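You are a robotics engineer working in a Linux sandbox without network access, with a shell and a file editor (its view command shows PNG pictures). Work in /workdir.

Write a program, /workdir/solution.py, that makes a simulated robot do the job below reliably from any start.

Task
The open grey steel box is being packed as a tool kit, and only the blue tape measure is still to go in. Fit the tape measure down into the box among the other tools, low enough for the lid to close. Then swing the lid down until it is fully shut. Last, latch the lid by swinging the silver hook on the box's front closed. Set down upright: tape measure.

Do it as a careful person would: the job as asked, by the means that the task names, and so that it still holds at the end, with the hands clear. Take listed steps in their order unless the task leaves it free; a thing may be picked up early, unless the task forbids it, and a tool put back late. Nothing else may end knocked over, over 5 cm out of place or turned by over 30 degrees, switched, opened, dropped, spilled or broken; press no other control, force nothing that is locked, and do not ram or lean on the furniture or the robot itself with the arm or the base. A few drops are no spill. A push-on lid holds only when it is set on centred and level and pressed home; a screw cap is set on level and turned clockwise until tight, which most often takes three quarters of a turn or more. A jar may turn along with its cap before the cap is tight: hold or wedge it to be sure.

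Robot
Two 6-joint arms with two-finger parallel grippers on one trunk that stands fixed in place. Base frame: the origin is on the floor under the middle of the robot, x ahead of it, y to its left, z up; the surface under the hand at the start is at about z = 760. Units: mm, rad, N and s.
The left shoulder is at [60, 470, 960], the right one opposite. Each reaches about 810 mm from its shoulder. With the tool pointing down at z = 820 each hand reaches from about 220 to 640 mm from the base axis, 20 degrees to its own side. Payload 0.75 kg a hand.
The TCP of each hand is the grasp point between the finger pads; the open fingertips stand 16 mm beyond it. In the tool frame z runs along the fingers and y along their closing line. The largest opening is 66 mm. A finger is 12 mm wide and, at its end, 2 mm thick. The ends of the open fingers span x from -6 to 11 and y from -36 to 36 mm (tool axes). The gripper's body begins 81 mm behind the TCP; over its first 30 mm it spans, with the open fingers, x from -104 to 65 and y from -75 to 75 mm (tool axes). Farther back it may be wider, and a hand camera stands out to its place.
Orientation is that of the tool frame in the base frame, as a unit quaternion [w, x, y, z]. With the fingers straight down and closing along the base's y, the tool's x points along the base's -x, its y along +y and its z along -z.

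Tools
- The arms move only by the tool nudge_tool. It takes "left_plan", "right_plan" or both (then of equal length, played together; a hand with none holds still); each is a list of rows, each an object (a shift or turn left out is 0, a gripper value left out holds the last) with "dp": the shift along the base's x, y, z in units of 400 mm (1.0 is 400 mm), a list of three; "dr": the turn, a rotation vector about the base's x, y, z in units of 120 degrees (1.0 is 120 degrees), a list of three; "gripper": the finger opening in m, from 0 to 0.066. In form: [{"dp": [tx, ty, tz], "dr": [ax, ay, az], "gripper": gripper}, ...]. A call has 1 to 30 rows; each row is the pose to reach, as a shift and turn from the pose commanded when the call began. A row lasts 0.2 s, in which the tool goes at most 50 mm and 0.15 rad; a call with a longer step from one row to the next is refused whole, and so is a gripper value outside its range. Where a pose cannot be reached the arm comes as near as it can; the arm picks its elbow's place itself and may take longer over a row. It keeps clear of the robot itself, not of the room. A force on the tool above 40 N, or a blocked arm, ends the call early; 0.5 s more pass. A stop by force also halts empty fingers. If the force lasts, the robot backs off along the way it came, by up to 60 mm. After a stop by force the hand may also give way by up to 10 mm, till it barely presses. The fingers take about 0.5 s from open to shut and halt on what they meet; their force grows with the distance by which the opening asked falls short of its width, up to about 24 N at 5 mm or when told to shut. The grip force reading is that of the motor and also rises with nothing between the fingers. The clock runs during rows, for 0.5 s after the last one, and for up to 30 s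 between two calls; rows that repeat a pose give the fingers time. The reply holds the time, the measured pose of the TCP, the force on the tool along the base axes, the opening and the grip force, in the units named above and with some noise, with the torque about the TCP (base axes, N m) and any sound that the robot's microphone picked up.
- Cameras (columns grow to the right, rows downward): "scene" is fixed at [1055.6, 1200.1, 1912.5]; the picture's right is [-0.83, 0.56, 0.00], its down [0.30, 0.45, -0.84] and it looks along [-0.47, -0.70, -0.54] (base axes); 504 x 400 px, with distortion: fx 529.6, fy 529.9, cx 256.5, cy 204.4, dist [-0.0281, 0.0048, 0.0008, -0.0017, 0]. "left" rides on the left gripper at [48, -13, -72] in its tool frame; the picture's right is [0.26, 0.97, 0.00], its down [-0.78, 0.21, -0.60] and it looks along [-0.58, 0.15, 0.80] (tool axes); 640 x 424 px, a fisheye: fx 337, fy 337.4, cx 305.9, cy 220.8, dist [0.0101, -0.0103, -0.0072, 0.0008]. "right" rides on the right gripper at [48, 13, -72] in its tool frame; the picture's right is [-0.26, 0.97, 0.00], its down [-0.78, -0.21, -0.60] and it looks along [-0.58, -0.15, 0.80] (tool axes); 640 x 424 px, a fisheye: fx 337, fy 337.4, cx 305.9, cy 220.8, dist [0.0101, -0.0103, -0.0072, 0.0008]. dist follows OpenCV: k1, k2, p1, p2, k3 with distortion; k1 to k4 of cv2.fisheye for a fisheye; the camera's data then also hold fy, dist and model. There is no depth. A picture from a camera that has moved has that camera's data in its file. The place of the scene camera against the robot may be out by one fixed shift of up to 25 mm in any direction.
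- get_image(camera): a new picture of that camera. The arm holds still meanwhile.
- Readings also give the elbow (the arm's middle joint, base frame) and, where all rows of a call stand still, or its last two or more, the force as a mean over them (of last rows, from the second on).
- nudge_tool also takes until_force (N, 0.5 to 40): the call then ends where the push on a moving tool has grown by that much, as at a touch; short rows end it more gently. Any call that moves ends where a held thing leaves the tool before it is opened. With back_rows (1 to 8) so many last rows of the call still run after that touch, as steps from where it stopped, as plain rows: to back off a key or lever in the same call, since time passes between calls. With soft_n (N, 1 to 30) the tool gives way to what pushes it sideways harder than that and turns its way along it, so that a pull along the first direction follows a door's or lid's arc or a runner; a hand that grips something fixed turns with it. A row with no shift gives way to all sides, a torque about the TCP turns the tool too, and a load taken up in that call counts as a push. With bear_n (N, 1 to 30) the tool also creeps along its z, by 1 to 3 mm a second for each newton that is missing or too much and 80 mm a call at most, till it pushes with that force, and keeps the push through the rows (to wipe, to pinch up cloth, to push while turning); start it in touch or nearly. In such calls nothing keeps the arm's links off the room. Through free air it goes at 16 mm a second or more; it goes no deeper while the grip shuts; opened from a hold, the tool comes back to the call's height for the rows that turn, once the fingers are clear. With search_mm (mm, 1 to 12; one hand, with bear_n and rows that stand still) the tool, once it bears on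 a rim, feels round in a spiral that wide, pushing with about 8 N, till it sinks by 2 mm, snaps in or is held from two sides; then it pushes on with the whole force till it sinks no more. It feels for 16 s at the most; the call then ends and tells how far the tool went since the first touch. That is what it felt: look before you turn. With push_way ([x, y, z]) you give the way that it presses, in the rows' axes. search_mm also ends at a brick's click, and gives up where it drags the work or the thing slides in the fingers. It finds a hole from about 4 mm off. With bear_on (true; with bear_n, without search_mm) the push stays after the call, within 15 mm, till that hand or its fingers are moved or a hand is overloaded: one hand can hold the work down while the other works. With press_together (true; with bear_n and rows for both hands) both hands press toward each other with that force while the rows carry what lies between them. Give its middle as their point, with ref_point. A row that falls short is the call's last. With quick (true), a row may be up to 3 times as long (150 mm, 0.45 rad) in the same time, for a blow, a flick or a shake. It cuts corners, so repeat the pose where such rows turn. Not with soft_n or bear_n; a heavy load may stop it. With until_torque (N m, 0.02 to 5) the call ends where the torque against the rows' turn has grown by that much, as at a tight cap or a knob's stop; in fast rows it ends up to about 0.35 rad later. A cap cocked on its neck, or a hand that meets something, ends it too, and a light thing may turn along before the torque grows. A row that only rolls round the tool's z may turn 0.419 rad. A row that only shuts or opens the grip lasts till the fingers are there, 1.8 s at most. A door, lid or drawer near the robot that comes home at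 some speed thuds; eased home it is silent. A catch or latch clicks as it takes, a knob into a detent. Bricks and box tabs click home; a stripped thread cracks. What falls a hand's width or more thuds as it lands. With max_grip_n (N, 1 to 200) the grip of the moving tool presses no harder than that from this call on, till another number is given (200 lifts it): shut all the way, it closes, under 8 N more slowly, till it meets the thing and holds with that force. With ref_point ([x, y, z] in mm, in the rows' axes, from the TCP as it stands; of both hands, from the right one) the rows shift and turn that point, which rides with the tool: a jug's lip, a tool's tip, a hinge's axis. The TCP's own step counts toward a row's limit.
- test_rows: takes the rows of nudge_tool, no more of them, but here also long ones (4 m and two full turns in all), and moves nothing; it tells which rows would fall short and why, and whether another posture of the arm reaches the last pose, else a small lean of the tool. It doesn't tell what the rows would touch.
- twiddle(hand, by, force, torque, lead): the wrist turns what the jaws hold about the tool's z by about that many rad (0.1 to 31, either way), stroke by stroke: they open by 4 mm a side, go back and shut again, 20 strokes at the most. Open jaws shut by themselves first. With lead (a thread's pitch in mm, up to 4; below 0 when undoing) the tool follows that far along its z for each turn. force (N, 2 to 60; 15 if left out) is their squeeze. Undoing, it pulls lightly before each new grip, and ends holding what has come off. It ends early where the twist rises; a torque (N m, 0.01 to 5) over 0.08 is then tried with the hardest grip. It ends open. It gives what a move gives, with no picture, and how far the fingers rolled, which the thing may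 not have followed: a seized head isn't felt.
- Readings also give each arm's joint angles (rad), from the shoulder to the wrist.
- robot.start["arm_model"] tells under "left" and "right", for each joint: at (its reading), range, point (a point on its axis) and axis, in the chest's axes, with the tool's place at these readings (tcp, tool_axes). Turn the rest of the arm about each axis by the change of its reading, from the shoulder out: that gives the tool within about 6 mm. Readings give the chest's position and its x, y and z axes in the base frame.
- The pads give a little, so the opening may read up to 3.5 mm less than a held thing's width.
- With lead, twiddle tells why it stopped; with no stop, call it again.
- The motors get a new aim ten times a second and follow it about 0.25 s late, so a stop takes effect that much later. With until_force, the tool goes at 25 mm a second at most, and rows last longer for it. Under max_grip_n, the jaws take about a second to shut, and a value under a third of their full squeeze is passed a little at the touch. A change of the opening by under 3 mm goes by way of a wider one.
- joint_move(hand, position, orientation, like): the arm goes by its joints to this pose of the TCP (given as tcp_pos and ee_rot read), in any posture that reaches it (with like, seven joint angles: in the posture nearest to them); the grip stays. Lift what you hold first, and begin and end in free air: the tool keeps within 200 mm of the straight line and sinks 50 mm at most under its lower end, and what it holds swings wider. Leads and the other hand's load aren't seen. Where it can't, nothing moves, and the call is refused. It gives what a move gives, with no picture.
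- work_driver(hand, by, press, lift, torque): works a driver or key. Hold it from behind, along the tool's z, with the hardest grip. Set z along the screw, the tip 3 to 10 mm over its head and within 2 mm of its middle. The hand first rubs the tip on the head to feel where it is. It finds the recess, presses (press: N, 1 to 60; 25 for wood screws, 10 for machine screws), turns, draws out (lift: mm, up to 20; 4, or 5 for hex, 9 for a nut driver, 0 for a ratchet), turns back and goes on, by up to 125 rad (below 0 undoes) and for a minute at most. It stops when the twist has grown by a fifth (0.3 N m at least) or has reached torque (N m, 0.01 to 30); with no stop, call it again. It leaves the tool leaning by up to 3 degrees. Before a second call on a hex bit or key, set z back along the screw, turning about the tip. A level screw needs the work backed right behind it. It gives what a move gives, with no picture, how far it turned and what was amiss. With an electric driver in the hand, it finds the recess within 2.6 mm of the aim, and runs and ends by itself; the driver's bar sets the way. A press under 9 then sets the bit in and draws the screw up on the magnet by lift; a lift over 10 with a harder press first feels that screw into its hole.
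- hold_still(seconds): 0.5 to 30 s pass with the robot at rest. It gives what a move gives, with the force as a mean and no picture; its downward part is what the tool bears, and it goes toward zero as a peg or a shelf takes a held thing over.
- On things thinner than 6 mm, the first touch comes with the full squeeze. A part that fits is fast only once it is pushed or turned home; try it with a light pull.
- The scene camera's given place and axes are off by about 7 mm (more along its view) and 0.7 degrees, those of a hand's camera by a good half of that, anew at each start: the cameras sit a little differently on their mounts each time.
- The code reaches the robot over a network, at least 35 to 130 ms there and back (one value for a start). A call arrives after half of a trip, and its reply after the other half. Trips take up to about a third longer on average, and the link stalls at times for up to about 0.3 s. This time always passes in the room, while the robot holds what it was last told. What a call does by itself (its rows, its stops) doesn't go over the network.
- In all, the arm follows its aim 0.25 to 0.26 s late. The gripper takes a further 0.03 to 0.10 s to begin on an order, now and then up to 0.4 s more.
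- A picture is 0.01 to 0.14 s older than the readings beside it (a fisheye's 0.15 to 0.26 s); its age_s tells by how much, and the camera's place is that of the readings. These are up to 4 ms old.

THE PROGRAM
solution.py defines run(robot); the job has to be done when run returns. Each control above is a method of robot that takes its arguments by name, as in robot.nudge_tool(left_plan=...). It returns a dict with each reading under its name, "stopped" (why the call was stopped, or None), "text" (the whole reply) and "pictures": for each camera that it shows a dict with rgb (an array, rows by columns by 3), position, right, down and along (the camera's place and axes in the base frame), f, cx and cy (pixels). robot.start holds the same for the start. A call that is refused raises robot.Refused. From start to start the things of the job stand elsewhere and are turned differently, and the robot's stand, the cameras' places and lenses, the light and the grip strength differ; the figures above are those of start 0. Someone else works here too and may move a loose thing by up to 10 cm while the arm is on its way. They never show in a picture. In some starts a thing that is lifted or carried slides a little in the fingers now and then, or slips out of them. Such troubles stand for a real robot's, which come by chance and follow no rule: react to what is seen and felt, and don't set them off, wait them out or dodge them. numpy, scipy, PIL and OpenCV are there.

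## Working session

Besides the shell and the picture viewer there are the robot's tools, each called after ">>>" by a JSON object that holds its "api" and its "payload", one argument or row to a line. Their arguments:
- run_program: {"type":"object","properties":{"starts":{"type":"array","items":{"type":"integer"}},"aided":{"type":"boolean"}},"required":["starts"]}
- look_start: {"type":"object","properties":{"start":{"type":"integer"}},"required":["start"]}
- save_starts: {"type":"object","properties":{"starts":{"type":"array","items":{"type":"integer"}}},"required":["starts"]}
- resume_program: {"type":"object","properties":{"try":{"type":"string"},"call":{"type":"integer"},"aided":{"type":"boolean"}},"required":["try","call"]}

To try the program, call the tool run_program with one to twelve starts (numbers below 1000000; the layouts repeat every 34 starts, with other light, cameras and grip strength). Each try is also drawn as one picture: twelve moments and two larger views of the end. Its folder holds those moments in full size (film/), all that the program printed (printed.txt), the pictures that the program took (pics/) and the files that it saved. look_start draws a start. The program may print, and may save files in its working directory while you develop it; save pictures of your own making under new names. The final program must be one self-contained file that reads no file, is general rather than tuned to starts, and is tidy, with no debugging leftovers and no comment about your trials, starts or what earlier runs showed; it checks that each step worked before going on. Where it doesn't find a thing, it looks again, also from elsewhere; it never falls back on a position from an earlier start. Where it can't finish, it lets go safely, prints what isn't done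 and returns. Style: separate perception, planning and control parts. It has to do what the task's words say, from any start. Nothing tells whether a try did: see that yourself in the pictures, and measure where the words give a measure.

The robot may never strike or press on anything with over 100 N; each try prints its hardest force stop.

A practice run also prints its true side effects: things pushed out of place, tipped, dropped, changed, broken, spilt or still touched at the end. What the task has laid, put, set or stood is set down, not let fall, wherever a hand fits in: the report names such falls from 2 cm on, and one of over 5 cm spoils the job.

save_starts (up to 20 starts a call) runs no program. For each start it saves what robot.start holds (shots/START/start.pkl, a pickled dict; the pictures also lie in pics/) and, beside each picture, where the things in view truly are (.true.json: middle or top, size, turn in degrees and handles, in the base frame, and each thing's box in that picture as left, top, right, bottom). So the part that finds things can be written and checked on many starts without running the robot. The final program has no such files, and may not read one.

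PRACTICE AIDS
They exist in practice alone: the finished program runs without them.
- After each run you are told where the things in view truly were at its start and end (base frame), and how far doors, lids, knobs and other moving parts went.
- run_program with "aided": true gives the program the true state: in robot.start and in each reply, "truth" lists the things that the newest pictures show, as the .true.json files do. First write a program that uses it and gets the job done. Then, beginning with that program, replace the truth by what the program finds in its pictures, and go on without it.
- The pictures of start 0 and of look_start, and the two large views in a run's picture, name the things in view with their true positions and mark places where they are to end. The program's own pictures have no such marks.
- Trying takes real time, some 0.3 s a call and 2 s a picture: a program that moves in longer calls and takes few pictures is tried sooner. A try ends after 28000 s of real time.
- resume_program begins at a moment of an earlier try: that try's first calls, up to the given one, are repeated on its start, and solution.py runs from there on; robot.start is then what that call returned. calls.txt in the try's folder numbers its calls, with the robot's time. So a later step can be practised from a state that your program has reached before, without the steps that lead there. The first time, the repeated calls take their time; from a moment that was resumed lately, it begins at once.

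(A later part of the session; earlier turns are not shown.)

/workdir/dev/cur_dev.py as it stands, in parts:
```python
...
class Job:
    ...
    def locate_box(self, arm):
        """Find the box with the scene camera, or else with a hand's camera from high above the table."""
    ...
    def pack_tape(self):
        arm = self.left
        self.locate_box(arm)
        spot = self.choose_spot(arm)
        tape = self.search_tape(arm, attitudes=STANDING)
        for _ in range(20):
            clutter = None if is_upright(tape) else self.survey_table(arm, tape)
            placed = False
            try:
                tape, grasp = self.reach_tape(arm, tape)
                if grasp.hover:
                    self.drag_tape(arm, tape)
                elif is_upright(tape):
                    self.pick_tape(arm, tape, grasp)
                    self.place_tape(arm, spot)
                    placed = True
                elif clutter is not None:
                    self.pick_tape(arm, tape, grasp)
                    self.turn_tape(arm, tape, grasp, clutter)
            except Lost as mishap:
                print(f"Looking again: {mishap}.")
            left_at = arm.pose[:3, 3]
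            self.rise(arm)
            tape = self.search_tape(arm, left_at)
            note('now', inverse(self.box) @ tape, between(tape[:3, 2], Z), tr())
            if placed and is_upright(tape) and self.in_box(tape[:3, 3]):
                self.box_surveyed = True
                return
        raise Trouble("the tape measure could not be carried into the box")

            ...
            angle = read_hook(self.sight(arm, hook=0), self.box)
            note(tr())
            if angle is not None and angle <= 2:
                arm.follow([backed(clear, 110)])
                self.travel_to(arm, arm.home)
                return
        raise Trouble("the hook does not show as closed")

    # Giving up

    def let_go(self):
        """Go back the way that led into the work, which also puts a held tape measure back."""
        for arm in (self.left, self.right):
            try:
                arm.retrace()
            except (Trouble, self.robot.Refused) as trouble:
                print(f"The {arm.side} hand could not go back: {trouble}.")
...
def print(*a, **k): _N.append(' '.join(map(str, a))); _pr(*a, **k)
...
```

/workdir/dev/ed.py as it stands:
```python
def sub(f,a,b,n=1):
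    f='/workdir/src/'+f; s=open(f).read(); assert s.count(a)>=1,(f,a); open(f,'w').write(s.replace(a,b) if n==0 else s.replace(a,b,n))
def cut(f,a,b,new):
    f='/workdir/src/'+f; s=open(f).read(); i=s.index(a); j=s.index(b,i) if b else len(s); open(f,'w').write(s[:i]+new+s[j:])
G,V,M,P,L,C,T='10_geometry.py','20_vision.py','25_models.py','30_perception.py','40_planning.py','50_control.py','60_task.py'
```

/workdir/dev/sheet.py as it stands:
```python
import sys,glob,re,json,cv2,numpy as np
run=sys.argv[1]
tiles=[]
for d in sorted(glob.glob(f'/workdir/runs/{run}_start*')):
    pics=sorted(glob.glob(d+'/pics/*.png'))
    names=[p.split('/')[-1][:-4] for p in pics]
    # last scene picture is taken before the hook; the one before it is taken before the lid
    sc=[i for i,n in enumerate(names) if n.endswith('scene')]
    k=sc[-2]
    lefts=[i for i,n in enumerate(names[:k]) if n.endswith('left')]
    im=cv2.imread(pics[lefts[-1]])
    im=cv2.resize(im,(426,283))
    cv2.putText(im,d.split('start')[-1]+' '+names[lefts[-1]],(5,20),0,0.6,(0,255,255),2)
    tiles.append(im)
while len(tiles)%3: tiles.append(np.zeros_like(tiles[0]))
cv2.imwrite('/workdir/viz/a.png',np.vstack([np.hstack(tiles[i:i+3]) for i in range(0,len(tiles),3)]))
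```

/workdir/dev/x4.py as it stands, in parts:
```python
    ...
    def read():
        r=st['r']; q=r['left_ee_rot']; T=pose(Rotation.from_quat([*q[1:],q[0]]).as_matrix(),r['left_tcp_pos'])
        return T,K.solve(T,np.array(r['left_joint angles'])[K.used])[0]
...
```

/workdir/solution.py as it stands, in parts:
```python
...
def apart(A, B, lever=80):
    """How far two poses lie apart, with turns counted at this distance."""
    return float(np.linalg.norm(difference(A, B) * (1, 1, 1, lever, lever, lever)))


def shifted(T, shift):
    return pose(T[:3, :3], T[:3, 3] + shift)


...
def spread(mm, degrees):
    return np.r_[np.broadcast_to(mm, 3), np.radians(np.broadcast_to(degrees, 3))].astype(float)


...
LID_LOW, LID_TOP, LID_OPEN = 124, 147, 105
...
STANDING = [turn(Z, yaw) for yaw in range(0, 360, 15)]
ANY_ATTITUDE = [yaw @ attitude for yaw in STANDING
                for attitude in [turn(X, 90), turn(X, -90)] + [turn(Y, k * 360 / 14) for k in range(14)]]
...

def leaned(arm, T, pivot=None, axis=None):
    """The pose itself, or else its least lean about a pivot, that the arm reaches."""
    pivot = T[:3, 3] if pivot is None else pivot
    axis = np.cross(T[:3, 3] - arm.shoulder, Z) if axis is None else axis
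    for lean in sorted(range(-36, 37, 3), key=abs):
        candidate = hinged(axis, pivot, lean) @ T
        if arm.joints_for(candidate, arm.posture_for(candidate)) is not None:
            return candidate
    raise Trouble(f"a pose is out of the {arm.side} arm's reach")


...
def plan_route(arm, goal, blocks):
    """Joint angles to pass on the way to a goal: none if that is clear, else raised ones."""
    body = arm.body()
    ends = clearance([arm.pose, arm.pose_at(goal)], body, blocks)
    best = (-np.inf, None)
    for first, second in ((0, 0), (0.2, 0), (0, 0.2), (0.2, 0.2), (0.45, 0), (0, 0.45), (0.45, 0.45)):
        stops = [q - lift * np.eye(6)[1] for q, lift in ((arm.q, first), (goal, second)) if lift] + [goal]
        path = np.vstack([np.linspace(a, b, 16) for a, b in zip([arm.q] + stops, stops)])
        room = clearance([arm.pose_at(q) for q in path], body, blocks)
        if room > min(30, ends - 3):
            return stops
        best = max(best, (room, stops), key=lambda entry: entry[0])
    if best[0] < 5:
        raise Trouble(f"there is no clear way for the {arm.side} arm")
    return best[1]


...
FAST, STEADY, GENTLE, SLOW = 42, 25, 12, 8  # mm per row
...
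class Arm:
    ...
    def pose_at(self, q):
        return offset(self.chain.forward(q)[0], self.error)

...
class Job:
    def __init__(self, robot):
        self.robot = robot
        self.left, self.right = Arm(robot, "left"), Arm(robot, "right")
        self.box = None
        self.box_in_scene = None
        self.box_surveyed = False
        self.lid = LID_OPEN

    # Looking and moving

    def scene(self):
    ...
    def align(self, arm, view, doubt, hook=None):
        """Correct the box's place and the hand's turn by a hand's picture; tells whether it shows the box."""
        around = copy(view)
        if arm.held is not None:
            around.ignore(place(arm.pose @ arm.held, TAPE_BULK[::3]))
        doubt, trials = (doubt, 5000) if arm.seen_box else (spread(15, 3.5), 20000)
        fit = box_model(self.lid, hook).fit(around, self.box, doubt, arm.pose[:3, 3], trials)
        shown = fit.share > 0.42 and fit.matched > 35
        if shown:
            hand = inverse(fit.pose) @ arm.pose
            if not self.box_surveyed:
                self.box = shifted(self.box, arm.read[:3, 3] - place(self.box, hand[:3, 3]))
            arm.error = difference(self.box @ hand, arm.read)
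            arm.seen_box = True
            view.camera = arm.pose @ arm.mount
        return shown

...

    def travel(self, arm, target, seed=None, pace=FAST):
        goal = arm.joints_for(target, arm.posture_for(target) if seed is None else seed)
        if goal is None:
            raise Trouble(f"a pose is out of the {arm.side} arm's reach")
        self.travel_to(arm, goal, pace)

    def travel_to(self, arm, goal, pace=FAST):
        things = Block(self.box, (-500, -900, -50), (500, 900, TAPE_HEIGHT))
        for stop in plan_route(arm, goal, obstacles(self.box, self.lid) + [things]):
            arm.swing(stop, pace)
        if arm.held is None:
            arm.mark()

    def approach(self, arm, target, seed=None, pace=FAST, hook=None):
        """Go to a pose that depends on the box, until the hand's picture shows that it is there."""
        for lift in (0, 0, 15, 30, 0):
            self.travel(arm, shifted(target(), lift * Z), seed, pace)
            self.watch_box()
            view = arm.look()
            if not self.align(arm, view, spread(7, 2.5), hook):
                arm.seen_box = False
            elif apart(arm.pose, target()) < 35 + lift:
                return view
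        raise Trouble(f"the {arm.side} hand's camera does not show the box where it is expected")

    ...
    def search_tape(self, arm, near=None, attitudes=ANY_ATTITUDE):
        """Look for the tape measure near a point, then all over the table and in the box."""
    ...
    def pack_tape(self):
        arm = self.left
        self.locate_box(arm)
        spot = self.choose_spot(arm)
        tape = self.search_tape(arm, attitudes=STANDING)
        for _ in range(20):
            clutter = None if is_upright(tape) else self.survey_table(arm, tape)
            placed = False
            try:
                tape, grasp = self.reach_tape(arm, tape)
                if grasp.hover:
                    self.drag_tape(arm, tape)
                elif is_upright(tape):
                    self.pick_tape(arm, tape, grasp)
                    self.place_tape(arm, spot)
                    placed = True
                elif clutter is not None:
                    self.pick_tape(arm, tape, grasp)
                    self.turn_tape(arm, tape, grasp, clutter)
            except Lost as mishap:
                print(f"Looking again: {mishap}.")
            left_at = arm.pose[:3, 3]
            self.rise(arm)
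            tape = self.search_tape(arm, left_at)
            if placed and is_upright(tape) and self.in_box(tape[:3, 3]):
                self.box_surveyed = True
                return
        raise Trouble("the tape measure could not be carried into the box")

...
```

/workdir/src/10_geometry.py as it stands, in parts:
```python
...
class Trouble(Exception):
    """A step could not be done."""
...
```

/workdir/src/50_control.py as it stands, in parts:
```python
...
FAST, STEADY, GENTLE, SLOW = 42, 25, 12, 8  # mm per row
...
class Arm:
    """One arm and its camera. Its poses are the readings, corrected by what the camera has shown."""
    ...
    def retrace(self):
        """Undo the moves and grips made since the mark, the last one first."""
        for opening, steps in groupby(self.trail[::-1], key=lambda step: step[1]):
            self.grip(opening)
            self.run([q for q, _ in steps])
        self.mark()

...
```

```bash
cd /workdir && cp -r src src_v4 && cp solution.py dev/final_v2.py && cat dev/ed.py && python3 - <<'EOF'
import sys; sys.path.insert(0,'dev')
from ed import *
sub(T,'''        doubt, trials = (doubt, 5000) if arm.seen_box else (spread(15, 3.5), 20000)
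''','''        wide = spread(15 if self.box_surveyed else (40, 40, 12), 3.5)
        doubt, trials = (doubt, 5000) if arm.seen_box else (wide, 20000)
''')
sub(T,'''    def travel(self, arm, target, seed=None, pace=FAST):''','''    def travel(self, arm, target, seed=None, pace=FAST, lift=0):''')
sub(T,'''        self.travel_to(arm, goal, pace)

''','''        self.travel_to(arm, raised(goal, lift), pace)

''')
sub(T,'''        for lift in (0, 0, 15, 30, 0):
            self.travel(arm, shifted(target(), lift * Z), seed, pace)
''','''        for lift in (0, 0, 0.03, 0.06, 0):
            self.travel(arm, target(), seed, pace, lift)
''')
sub(T,'''apart(arm.pose, target()) < 35 + lift:''','''apart(arm.pose_at(raised(arm.q, -lift)), target()) < 35:''')
sub(L,'''def leaned(arm, T''','''def raised(q, angle):
    """Joint angles with the arm lifted at the shoulder, by an angle in rad."""
    return q - angle * np.eye(6)[1]


def leaned(arm, T''')
sub(L,'''[q - lift * np.eye(6)[1] for q, lift''','''[raised(q, lift) for q, lift''')
sub(T,'''        self.lid = LID_OPEN

    # Looking''','''        self.lid = LID_OPEN
        self.troubled = False

    # Looking''')
sub(T,'''self.search_tape(arm, attitudes=STANDING)''','''self.search_tape(arm, attitudes=ANY_ATTITUDE if self.troubled else STANDING)''')
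s=open(T).read() if isinstance(T,str) and T.startswith('/') else None
print(T)
EOF
```

```text
def sub(f,a,b,n=1):
    f='/workdir/src/'+f; s=open(f).read(); assert s.count(a)>=1,(f,a); open(f,'w').write(s.replace(a,b) if n==0 else s.replace(a,b,n))
def cut(f,a,b,new):
    f='/workdir/src/'+f; s=open(f).read(); i=s.index(a); j=s.index(b,i) if b else len(s); open(f,'w').write(s[:i]+new+s[j:])
G,V,M,P,L,C,T='10_geometry.py','20_vision.py','25_models.py','30_perception.py','40_planning.py','50_control.py','60_task.py'
60_task.py
```

```bash
cd /workdir && python3 - <<'EOF'
import sys; sys.path.insert(0,'dev')
from ed import *
sub(T,'''        self.locate_box(arm)
        spot''','''        if self.box is None:
            self.locate_box(arm)
        spot''')
cut(T,'    # Giving up',None,'''    # When a step goes wrong

    def let_go(self):
        """Go back the way that led into the work, which also puts a held tape measure or lid back."""
        for arm in (self.left, self.right):
            arm.retrace()
            arm.held = None
        self.lid = LID_OPEN if self.lid else 0

    def attempt(self, step):
        """Do a step, once more if it goes wrong and the hands get clear; tells whether it is done."""
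        mishaps = (Trouble, self.robot.Refused)
        for _ in range(2):
            try:
                step()
                return True
            except mishaps as trouble:
                print(f"Going back: {trouble}.")
                self.troubled = True
            try:
                self.let_go()
            except mishaps as trouble:
                print(f"A hand could not go back: {trouble}.")
                break
        return False


def run(robot):
    job = Job(robot)
    steps = [(job.pack_tape, "standing the tape measure in the box"), (job.shut_lid, "shutting the lid"),
             (job.latch, "latching the hook")]
    for done, (step, _) in enumerate(steps):
        if not job.attempt(step):
            print(f"Not done: {', '.join(name for _, name in steps[done:])}.")
            return
    print("The tape measure stands in the box, the lid is shut and the hook is closed.")
''')
EOF
cat dev/mk.sh; cat dev/e15.py; ls dev | tr '\n' ' '
```

```text
#!/bin/bash
# mk.sh [extra file]: development build
cd /workdir
cat src/*.py "$@" dev/wrap.py > solution.py
python3 -m py_compile solution.py

_lc=Job.choose_spot
def choose_spot(self,arm):
    s=_lc(self,arm); note('spot moved'); return s-np.array([0,14,0])
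Job.choose_spot=choose_spot
def run(robot):
    job=Job(robot)
    try: job.pack_tape(); print('packed')
    except Trouble as t: print('FAIL',t); job.let_go()
ba.py common.py cur_dev.py e1.py e10.py e11.py e12.py e13.py e14.py e15.py e2.py e3.py e4.py e5.py e6.py e7.py e8.py e9.py ed.py edge0.py env.py fd.pkl final.sh final_v1.py final_v2.py fit1.pkl fl.py g1.py g2.py geo0.py kin.py lib0.py marg.py mk.sh r106.py r129.py rec.sh s1.py sheet.py show.py st.py t1.py t10.py t11.py t12.py t13.py t14.py t15.py t16.py t17.py t18.py t19.py t2.py t20.py t21.py t22.py t23.py t24.py t25.py t26.py t27.py t28.py t29.py t3.py t30.py t31.py t32.py t33.py t34.py t35.py t36.py t37.py t38.py t39.py t4.py t40.py t41.py t42.py t43.py t44.py t45.py t46.py t47.py t5.py t50.pkl t50.py t51.py t52.py t6.py t7.py t8.py t9.py td.pkl tp.py wrap.py x1.py x2.py x3.py x4.py 
```

```bash
cd /workdir && cat > dev/e16.py <<'EOF'

_once=set()
def _trip(name):
    if name not in _once:
        _once.add(name); raise Trouble('injected at '+name)
_sd,_eh,_fo=Job.set_down,Job.ease_lid_home,Arm.follow
def set_down(self,arm,opening): _trip('set_down'); return _sd(self,arm,opening)
def ease(self,arm): _trip('ease'); return _eh(self,arm)
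def follow(self,targets,pace=STEADY):
    if pace==4: _trip('hook')
    return _fo(self,targets,pace)
Job.set_down,Job.ease_lid_home,Arm.follow=set_down,ease,follow
EOF
bash dev/mk.sh dev/e16.py
```

```text
(no output)
```

>>> {"api": "run_program", "payload": {
  "starts": [129,126,130],
  "aided": true
}}

```text
start 129: the program ran to its end; ended at 452 s after 152 calls; force stops 0; side effects: none; picture: runs/043_start129/film.png
truly, at the start (base frame, mm): tape measure middle [472.0, 302.0, 793.0], turned -107.0 degrees; safe box top [395.0, -68.0, 764.0], turned -92.0 degrees; battery box lid middle [543.0, -71.0, 980.0], turned to 105.0 degrees (shut 0.0, open 105.0); battery box hook middle [286.0, -91.0, 857.0], turned to 70.0 degrees (shut 0.0, open 70.0); sanding block middle [400.0, 410.0, 775.0], turned -90.0 degrees
truly, at the end (base frame, mm): battery box lid middle [394.0, -65.0, 904.0], turned to -0.0 degrees (shut 0.0, open 105.0); battery box hook middle [286.0, -70.0, 880.0], turned to 0.0 degrees (shut 0.0, open 70.0); sanding block middle [400.0, 410.0, 775.0], turned -90.0 degrees
truly, parts that move: battery box lid turns from 0 (shut) to 105 (open) degrees: 105 at the start, -0 to 105 on the way, -0 at the end; battery box hook turns from 0 (shut) to 70 (open) degrees: 70 at the start, -0 to 70 on the way, 0 at the end
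Going back: injected at set_down.
Going back: injected at ease.
Going back: injected at hook.
The tape measure stands in the box, the lid is shut and the hook is closed.

start 126: the program ran to its end; ended at 437 s after 144 calls; force stops 0; side effects: none; picture: runs/043_start126/film.png
truly, at the start (base frame, mm): tape measure middle [308.0, 168.0, 793.0], turned 5.0 degrees; safe box top [386.0, -142.0, 764.0], turned -95.0 degrees; battery box lid middle [533.0, -152.0, 980.0], turned to 105.0 degrees (shut 0.0, open 105.0); battery box hook middle [276.0, -159.0, 857.0], turned to 70.0 degrees (shut 0.0, open 70.0); sanding block middle [400.0, 260.0, 775.0], turned -90.0 degrees
truly, at the end (base frame, mm): battery box lid middle [385.0, -140.0, 904.0], turned to -0.0 degrees (shut 0.0, open 105.0); battery box hook middle [277.0, -140.0, 880.0], turned to 0.0 degrees (shut 0.0, open 70.0); sanding block middle [400.0, 260.0, 775.0], turned -90.0 degrees
truly, parts that move: battery box lid turns from 0 (shut) to 105 (open) degrees: 105 at the start, -0 to 105 on the way, -0 at the end; battery box hook turns from 0 (shut) to 70 (open) degrees: 70 at the start, -0 to 70 on the way, 0 at the end
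Going back: injected at set_down.
Going back: injected at ease.
Going back: injected at hook.
The tape measure stands in the box, the lid is shut and the hook is closed.

start 130: the program ran to its end; ended at 397 s after 143 calls; force stops 0; side effects: none; picture: runs/043_start130/film.png
truly, at the start (base frame, mm): tape measure middle [284.0, 396.0, 793.0], turned 101.0 degrees; safe box top [320.0, 68.0, 764.0], turned -95.0 degrees; battery box lid middle [467.0, 57.0, 980.0], turned to 105.0 degrees (shut 0.0, open 105.0); battery box hook middle [210.0, 52.0, 857.0], turned to 70.0 degrees (shut 0.0, open 70.0); sanding block middle [350.0, 460.0, 775.0], turned -90.0 degrees
truly, at the end (base frame, mm): battery box lid middle [318.0, 70.0, 904.0], turned to -0.0 degrees (shut 0.0, open 105.0); battery box hook middle [211.0, 71.0, 880.0], turned to 0.0 degrees (shut 0.0, open 70.0); sanding block middle [350.0, 460.0, 775.0], turned -90.0 degrees; solder reel middle [555.0, 485.0, 779.0], turned -90.0 degrees
truly, parts that move: battery box lid turns from 0 (shut) to 105 (open) degrees: 105 at the start, -0 to 105 on the way, -0 at the end; battery box hook turns from 0 (shut) to 70 (open) degrees: 70 at the start, -0 to 70 on the way, 0 at the end
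Going back: injected at set_down.
Going back: injected at ease.
Going back: injected at hook.
The tape measure stands in the box, the lid is shut and the hook is closed.
```

```bash
cd /workdir && bash dev/final.sh && grep -c -E "inject|_trip|_once" solution.py; diff dev/final_v2.py solution.py; ls runs | tail -8
```

```text
1573 lines
once: []
[]
0
788a789,793
> def raised(q, angle):
>     """Joint angles with the arm lifted at the shoulder, by an angle in rad."""
>     return q - angle * np.eye(6)[1]
> 
> 
822c827
<         stops = [q - lift * np.eye(6)[1] for q, lift in ((arm.q, first), (goal, second)) if lift] + [goal]
---
>         stops = [raised(q, lift) for q, lift in ((arm.q, first), (goal, second)) if lift] + [goal]
1208a1214
>         self.troubled = False
1238c1244,1245
<         doubt, trials = (doubt, 5000) if arm.seen_box else (spread(15, 3.5), 20000)
---
>         wide = spread(15 if self.box_surveyed else (40, 40, 12), 3.5)
>         doubt, trials = (doubt, 5000) if arm.seen_box else (wide, 20000)
1255c1262
<     def travel(self, arm, target, seed=None, pace=FAST):
---
>     def travel(self, arm, target, seed=None, pace=FAST, lift=0):
1259c1266
<         self.travel_to(arm, goal, pace)
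---
>         self.travel_to(arm, raised(goal, lift), pace)
1270,1271c1277,1278
<         for lift in (0, 0, 15, 30, 0):
<             self.travel(arm, shifted(target(), lift * Z), seed, pace)
---
>         for lift in (0, 0, 0.03, 0.06, 0):
>             self.travel(arm, target(), seed, pace, lift)
1276c1283
<             elif apart(arm.pose, target()) < 35 + lift:
---
>             elif apart(arm.pose_at(raised(arm.q, -lift)), target()) < 35:
1427c1434,1435
<         self.locate_box(arm)
---
>         if self.box is None:
>             self.locate_box(arm)
1429c1437
<         tape = self.search_tape(arm, attitudes=STANDING)
---
>         tape = self.search_tape(arm, attitudes=ANY_ATTITUDE if self.troubled else STANDING)
1529c1537
<     # Giving up
---
>     # When a step goes wrong
1532c1540
<         """Go back the way that led into the work, which also puts a held tape measure back."""
---
>         """Go back the way that led into the work, which also puts a held tape measure or lid back."""
1533a1542,1555
>             arm.retrace()
>             arm.held = None
>         self.lid = LID_OPEN if self.lid else 0
> 
>     def attempt(self, step):
>         """Do a step, once more if it goes wrong and the hands get clear; tells whether it is done."""
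>         mishaps = (Trouble, self.robot.Refused)
>         for _ in range(2):
>             try:
>                 step()
>                 return True
>             except mishaps as trouble:
>                 print(f"Going back: {trouble}.")
>                 self.troubled = True
1535,1537c1557,1561
<                 arm.retrace()
<             except (Trouble, self.robot.Refused) as trouble:
<                 print(f"The {arm.side} hand could not go back: {trouble}.")
---
>                 self.let_go()
>             except mishaps as trouble:
>                 print(f"A hand could not go back: {trouble}.")
>                 break
>         return False
1545,1549c1569,1570
<         try:
<             step()
<         except (Trouble, robot.Refused) as trouble:
<             print(f"Stopped: {trouble}. Not done: {', '.join(name for _, name in steps[done:])}.")
<             job.let_go()
---
>         if not job.attempt(step):
>             print(f"Not done: {', '.join(name for _, name in steps[done:])}.")
039_start133
039_start134
039_start135
039_start136
039_start137
043_start126
043_start129
043_start130
```

>>> {"api": "run_program", "payload": {
  "starts": [138,139,140,141,142,143,144,145,146,147,148,149]
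}}

```text
start 138: the program ran to its end; ended at 203 s after 82 calls; force stops 0; side effects: none; picture: runs/044_start138/film.png
truly, at the start (base frame, mm): tape measure middle [533.0, 333.0, 793.0], turned -141.0 degrees; safe box top [470.0, 0.0, 764.0], turned -90.0 degrees; battery box lid middle [618.0, 1.0, 980.0], turned to 105.0 degrees (shut 0.0, open 105.0); battery box hook middle [361.0, -26.0, 857.0], turned to 70.0 degrees (shut 0.0, open 70.0); sanding block middle [450.0, 410.0, 775.0], turned -90.0 degrees
truly, at the end (base frame, mm): battery box lid middle [468.0, 2.0, 904.0], turned to -0.0 degrees (shut 0.0, open 105.0); battery box hook middle [362.0, -6.0, 880.0], turned to 0.0 degrees (shut 0.0, open 70.0); sanding block middle [450.0, 410.0, 775.0], turned -90.0 degrees
truly, parts that move: battery box lid turns from 0 (shut) to 105 (open) degrees: 105 at the start, -0 to 105 on the way, -0 at the end; battery box hook turns from 0 (shut) to 70 (open) degrees: 70 at the start, -0 to 70 on the way, 0 at the end; hot air switch slides from 0 (shut) to 10 (open) mm: 0 at the start, 0 to 0 on the way, 0 at the end
The tape measure stands in the box, the lid is shut and the hook is closed.

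start 139: the program ran to its end; ended at 206 s after 80 calls; force stops 0; side effects: none; picture: runs/044_start139/film.png
truly, at the start (base frame, mm): tape measure middle [267.0, 380.0, 793.0], turned -81.0 degrees; safe box top [370.0, 0.0, 764.0], turned -90.0 degrees; battery box lid middle [518.0, 1.0, 980.0], turned to 105.0 degrees (shut 0.0, open 105.0); battery box hook middle [261.0, -26.0, 857.0], turned to 70.0 degrees (shut 0.0, open 70.0); sanding block middle [350.0, 410.0, 775.0], turned -90.0 degrees
truly, at the end (base frame, mm): battery box lid middle [369.0, 2.0, 904.0], turned to -0.0 degrees (shut 0.0, open 105.0); battery box hook middle [262.0, -6.0, 880.0], turned to 0.0 degrees (shut 0.0, open 70.0); sanding block middle [350.0, 410.0, 775.0], turned -90.0 degrees
truly, parts that move: battery box lid turns from 0 (shut) to 105 (open) degrees: 105 at the start, -0 to 105 on the way, -0 at the end; battery box hook turns from 0 (shut) to 70 (open) degrees: 70 at the start, -0 to 70 on the way, 0 at the end
The tape measure stands in the box, the lid is shut and the hook is closed.

start 140: the program ran to its end; ended at 205 s after 80 calls; force stops 0; side effects: none; picture: runs/044_start140/film.png
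truly, at the start (base frame, mm): tape measure middle [503.0, 245.0, 793.0], turned -177.0 degrees; safe box top [420.0, -50.0, 764.0], turned -90.0 degrees; battery box lid middle [568.0, -49.0, 980.0], turned to 105.0 degrees (shut 0.0, open 105.0); battery box hook middle [311.0, -76.0, 857.0], turned to 70.0 degrees (shut 0.0, open 70.0); sanding block middle [400.0, 360.0, 775.0], turned -90.0 degrees
truly, at the end (base frame, mm): battery box lid middle [418.0, -49.0, 904.0], turned to -0.0 degrees (shut 0.0, open 105.0); battery box hook middle [311.0, -57.0, 880.0], turned to 0.0 degrees (shut 0.0, open 70.0); sanding block middle [400.0, 360.0, 775.0], turned -90.0 degrees
truly, parts that move: battery box lid turns from 0 (shut) to 105 (open) degrees: 105 at the start, -0 to 105 on the way, -0 at the end; battery box hook turns from 0 (shut) to 70 (open) degrees: 70 at the start, -0 to 70 on the way, 0 at the end
The tape measure stands in the box, the lid is shut and the hook is closed.

start 141: the program ran to its end; ended at 212 s after 81 calls; force stops 0; side effects: none; picture: runs/044_start141/film.png
truly, at the start (base frame, mm): tape measure middle [269.0, 131.0, 793.0], turned -172.0 degrees; safe box top [370.0, -100.0, 764.0], turned -90.0 degrees; battery box lid middle [518.0, -99.0, 980.0], turned to 105.0 degrees (shut 0.0, open 105.0); battery box hook middle [261.0, -126.0, 857.0], turned to 70.0 degrees (shut 0.0, open 70.0); sanding block middle [350.0, 310.0, 775.0], turned -90.0 degrees; black propeller middle [611.0, -397.0, 874.0], turned -134.0 degrees; motor bell middle [627.0, -413.0, 874.0], turned to 0.0 degrees (shut 0.0, open 360.0)
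truly, at the end (base frame, mm): battery box lid middle [368.0, -99.0, 904.0], turned to -0.0 degrees (shut 0.0, open 105.0); battery box hook middle [261.0, -107.0, 880.0], turned to 0.0 degrees (shut 0.0, open 70.0); black propeller middle [611.0, -397.0, 874.0], turned -134.0 degrees; sanding block middle [350.0, 310.0, 775.0], turned -90.0 degrees; motor bell middle [627.0, -413.0, 874.0], turned to 0.0 degrees (shut 0.0, open 360.0)
truly, parts that move: battery box lid turns from 0 (shut) to 105 (open) degrees: 105 at the start, -0 to 105 on the way, -0 at the end; battery box hook turns from 0 (shut) to 70 (open) degrees: 70 at the start, -0 to 70 on the way, 0 at the end; motor bell turns from 0 (shut) to 360 (open) degrees: 0 at the start, 0 to 0 on the way, 0 at the end
The tape measure stands in the box, the lid is shut and the hook is closed.

start 142: the program ran to its end; ended at 212 s after 78 calls; force stops 0; side effects: none; picture: runs/044_start142/film.png
truly, at the start (base frame, mm): tape measure middle [411.0, 210.0, 793.0], turned -14.0 degrees; safe box top [322.0, -93.0, 764.0], turned -89.0 degrees; battery box lid middle [470.0, -88.0, 980.0], turned to 105.0 degrees (shut 0.0, open 105.0); battery box hook middle [214.0, -121.0, 857.0], turned to 70.0 degrees (shut 0.0, open 70.0); sanding block middle [350.0, 360.0, 775.0], turned -90.0 degrees; black propeller middle [611.0, -347.0, 874.0], turned -134.0 degrees; motor bell middle [627.0, -363.0, 874.0], turned to 0.0 degrees (shut 0.0, open 360.0)
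truly, at the end (base frame, mm): battery box lid middle [321.0, -90.0, 904.0], turned to -0.0 degrees (shut 0.0, open 105.0); battery box hook middle [214.0, -101.0, 880.0], turned to 0.0 degrees (shut 0.0, open 70.0); sanding block middle [350.0, 360.0, 775.0], turned -90.0 degrees; black propeller middle [611.0, -347.0, 874.0], turned -134.0 degrees; motor bell middle [627.0, -363.0, 874.0], turned to 0.0 degrees (shut 0.0, open 360.0)
truly, parts that move: battery box lid turns from 0 (shut) to 105 (open) degrees: 105 at the start, -0 to 105 on the way, -0 at the end; battery box hook turns from 0 (shut) to 70 (open) degrees: 70 at the start, -0 to 70 on the way, 0 at the end; motor bell turns from 0 (shut) to 360 (open) degrees: 0 at the start, 0 to 0 on the way, 0 at the end
The tape measure stands in the box, the lid is shut and the hook is closed.

start 143: the program ran to its end; ended at 251 s after 92 calls; force stops 0; side effects: none; picture: runs/044_start143/film.png
truly, at the start (base frame, mm): tape measure middle [298.0, 374.0, 793.0], turned 142.0 degrees; safe box top [420.0, -50.0, 764.0], turned -90.0 degrees; battery box lid middle [568.0, -49.0, 980.0], turned to 105.0 degrees (shut 0.0, open 105.0); battery box hook middle [311.0, -76.0, 857.0], turned to 70.0 degrees (shut 0.0, open 70.0); sanding block middle [400.0, 360.0, 775.0], turned -90.0 degrees
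truly, at the end (base frame, mm): battery box lid middle [418.0, -48.0, 904.0], turned to -0.0 degrees (shut 0.0, open 105.0); battery box hook middle [312.0, -56.0, 880.0], turned to 0.0 degrees (shut 0.0, open 70.0); sanding block middle [400.0, 360.0, 775.0], turned -90.0 degrees
truly, parts that move: battery box lid turns from 0 (shut) to 105 (open) degrees: 105 at the start, -0 to 105 on the way, -0 at the end; battery box hook turns from 0 (shut) to 70 (open) degrees: 70 at the start, -0 to 70 on the way, 0 at the end
Looking again: the tape measure slipped out of the fingers.
The tape measure stands in the box, the lid is shut and the hook is closed.

start 144: the program ran to its end; ended at 199 s after 80 calls; force stops 0; side effects: none; picture: runs/044_start144/film.png
truly, at the start (base frame, mm): tape measure middle [256.0, 344.0, 793.0], turned -37.0 degrees; safe box top [360.0, 25.0, 764.0], turned -89.0 degrees; battery box lid middle [508.0, 28.0, 980.0], turned to 105.0 degrees (shut 0.0, open 105.0); battery box hook middle [252.0, -2.0, 857.0], turned to 70.0 degrees (shut 0.0, open 70.0); sanding block middle [350.0, 410.0, 775.0], turned -90.0 degrees
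truly, at the end (base frame, mm): battery box lid middle [359.0, 29.0, 904.0], turned to -0.0 degrees (shut 0.0, open 105.0); battery box hook middle [252.0, 20.0, 880.0], turned to 0.0 degrees (shut 0.0, open 70.0); sanding block middle [350.0, 410.0, 775.0], turned -90.0 degrees
truly, parts that move: battery box lid turns from 0 (shut) to 105 (open) degrees: 105 at the start, -0 to 105 on the way, -0 at the end; battery box hook turns from 0 (shut) to 70 (open) degrees: 70 at the start, -0 to 70 on the way, 0 at the end
The tape measure stands in the box, the lid is shut and the hook is closed.

start 145: the program ran to its end; ended at 220 s after 87 calls; force stops 0; side effects: none; picture: runs/044_start145/film.png
truly, at the start (base frame, mm): tape measure middle [261.0, 427.0, 793.0], turned -74.0 degrees; safe box top [332.0, -52.0, 764.0], turned -84.0 degrees; battery box lid middle [479.0, -35.0, 980.0], turned to 105.0 degrees (shut 0.0, open 105.0); battery box hook middle [227.0, -89.0, 857.0], turned to 70.0 degrees (shut 0.0, open 70.0); sanding block middle [350.0, 460.0, 775.0], turned -90.0 degrees
truly, at the end (base frame, mm): battery box lid middle [330.0, -50.0, 904.0], turned to -0.0 degrees (shut 0.0, open 105.0); battery box hook middle [225.0, -70.0, 880.0], turned to 0.0 degrees (shut 0.0, open 70.0); sanding block middle [350.0, 460.0, 775.0], turned -90.0 degrees
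truly, parts that move: battery box lid turns from 0 (shut) to 105 (open) degrees: 105 at the start, -0 to 105 on the way, -0 at the end; battery box hook turns from 0 (shut) to 70 (open) degrees: 70 at the start, -0 to 70 on the way, 0 at the end
The tape measure stands in the box, the lid is shut and the hook is closed.

start 146: the program ran to its end; ended at 242 s after 92 calls; force stops 0; side effects: none; picture: runs/044_start146/film.png
truly, at the start (base frame, mm): tape measure middle [346.0, 311.0, 793.0], turned 159.0 degrees; safe box top [400.0, 31.0, 764.0], turned -84.0 degrees; battery box lid middle [547.0, 48.0, 980.0], turned to 105.0 degrees (shut 0.0, open 105.0); battery box hook middle [295.0, -6.0, 857.0], turned to 70.0 degrees (shut 0.0, open 70.0); sanding block middle [400.0, 410.0, 775.0], turned -90.0 degrees
truly, at the end (base frame, mm): battery box lid middle [398.0, 32.0, 904.0], turned to -0.0 degrees (shut 0.0, open 105.0); battery box hook middle [293.0, 12.0, 880.0], turned to 0.0 degrees (shut 0.0, open 70.0); sanding block middle [400.0, 410.0, 775.0], turned -90.0 degrees
truly, parts that move: battery box lid turns from 0 (shut) to 105 (open) degrees: 105 at the start, -0 to 105 on the way, -0 at the end; battery box hook turns from 0 (shut) to 70 (open) degrees: 70 at the start, -0 to 70 on the way, 0 at the end
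Looking again: the tape measure slipped out of the fingers.
The tape measure stands in the box, the lid is shut and the hook is closed.

start 147: the program ran to its end; ended at 193 s after 78 calls; force stops 0; side effects: none; picture: runs/044_start147/film.png
truly, at the start (base frame, mm): tape measure middle [255.0, 228.0, 793.0], turned 76.0 degrees; safe box top [370.0, -50.0, 764.0], turned -90.0 degrees; battery box lid middle [518.0, -49.0, 980.0], turned to 105.0 degrees (shut 0.0, open 105.0); battery box hook middle [261.0, -76.0, 857.0], turned to 70.0 degrees (shut 0.0, open 70.0); sanding block middle [350.0, 360.0, 775.0], turned -90.0 degrees; spinner nut middle [602.0, -339.0, 874.0], turned -134.0 degrees; black propeller middle [611.0, -347.0, 874.0], turned -134.0 degrees; motor bell middle [627.0, -363.0, 874.0], turned to 0.0 degrees (shut 0.0, open 360.0)
truly, at the end (base frame, mm): battery box lid middle [368.0, -49.0, 904.0], turned to -0.0 degrees (shut 0.0, open 105.0); battery box hook middle [261.0, -57.0, 880.0], turned to 0.0 degrees (shut 0.0, open 70.0); sanding block middle [350.0, 360.0, 775.0], turned -90.0 degrees; spinner nut middle [602.0, -339.0, 874.0], turned -134.0 degrees; black propeller middle [611.0, -347.0, 874.0], turned -134.0 degrees; motor bell middle [627.0, -363.0, 874.0], turned to 0.0 degrees (shut 0.0, open 360.0)
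truly, parts that move: battery box lid turns from 0 (shut) to 105 (open) degrees: 105 at the start, -0 to 105 on the way, -0 at the end; battery box hook turns from 0 (shut) to 70 (open) degrees: 70 at the start, -0 to 70 on the way, 0 at the end; motor bell turns from 0 (shut) to 360 (open) degrees: 0 at the start, 0 to 0 on the way, 0 at the end
The tape measure stands in the box, the lid is shut and the hook is closed.

start 148: the program ran to its end; ended at 201 s after 80 calls; force stops 0; side effects: none; picture: runs/044_start148/film.png
truly, at the start (base frame, mm): tape measure middle [359.0, 296.0, 793.0], turned -60.0 degrees; safe box top [370.0, 0.0, 764.0], turned -90.0 degrees; battery box lid middle [518.0, 1.0, 980.0], turned to 105.0 degrees (shut 0.0, open 105.0); battery box hook middle [261.0, -26.0, 857.0], turned to 70.0 degrees (shut 0.0, open 70.0); sanding block middle [350.0, 410.0, 775.0], turned -90.0 degrees
truly, at the end (base frame, mm): battery box lid middle [369.0, 3.0, 904.0], turned to -0.0 degrees (shut 0.0, open 105.0); battery box hook middle [262.0, -5.0, 880.0], turned to 0.0 degrees (shut 0.0, open 70.0); sanding block middle [350.0, 410.0, 775.0], turned -90.0 degrees
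truly, parts that move: battery box lid turns from 0 (shut) to 105 (open) degrees: 105 at the start, -0 to 105 on the way, -0 at the end; battery box hook turns from 0 (shut) to 70 (open) degrees: 70 at the start, -0 to 70 on the way, 0 at the end
The tape measure stands in the box, the lid is shut and the hook is closed.

start 149: the program ran to its end; ended at 195 s after 75 calls; force stops 0; side effects: none; picture: runs/044_start149/film.png
truly, at the start (base frame, mm): tape measure middle [229.0, 280.0, 793.0], turned 125.0 degrees; safe box top [365.0, -66.0, 764.0], turned -87.0 degrees; battery box lid middle [513.0, -57.0, 980.0], turned to 105.0 degrees (shut 0.0, open 105.0); battery box hook middle [258.0, -97.0, 857.0], turned to 70.0 degrees (shut 0.0, open 70.0); sanding block middle [350.0, 360.0, 775.0], turned -90.0 degrees; black propeller middle [611.0, -347.0, 874.0], turned -134.0 degrees; motor bell middle [627.0, -363.0, 874.0], turned to 0.0 degrees (shut 0.0, open 360.0)
truly, at the end (base frame, mm): battery box lid middle [363.0, -65.0, 904.0], turned to -0.0 degrees (shut 0.0, open 105.0); battery box hook middle [257.0, -79.0, 880.0], turned to 0.0 degrees (shut 0.0, open 70.0); sanding block middle [350.0, 360.0, 775.0], turned -90.0 degrees; black propeller middle [611.0, -347.0, 874.0], turned -134.0 degrees; motor bell middle [627.0, -363.0, 874.0], turned to 0.0 degrees (shut 0.0, open 360.0)
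truly, parts that move: battery box lid turns from 0 (shut) to 105 (open) degrees: 105 at the start, -0 to 105 on the way, -0 at the end; battery box hook turns from 0 (shut) to 70 (open) degrees: 70 at the start, -0 to 70 on the way, 0 at the end; motor bell turns from 0 (shut) to 360 (open) degrees: 0 at the start, 0 to 0 on the way, 0 at the end
The tape measure stands in the box, the lid is shut and the hook is closed.
```

```bash
cd /workdir && python3 dev/sheet.py 044 && python3 - <<'EOF'
import cv2,numpy as np
a=[cv2.imread(f'/workdir/runs/044_start{k}/film.png')[:400] for k in (143,146)]
cv2.imwrite('/workdir/viz/b.png',np.vstack(a))
EOF
```

```text
(no output)
```

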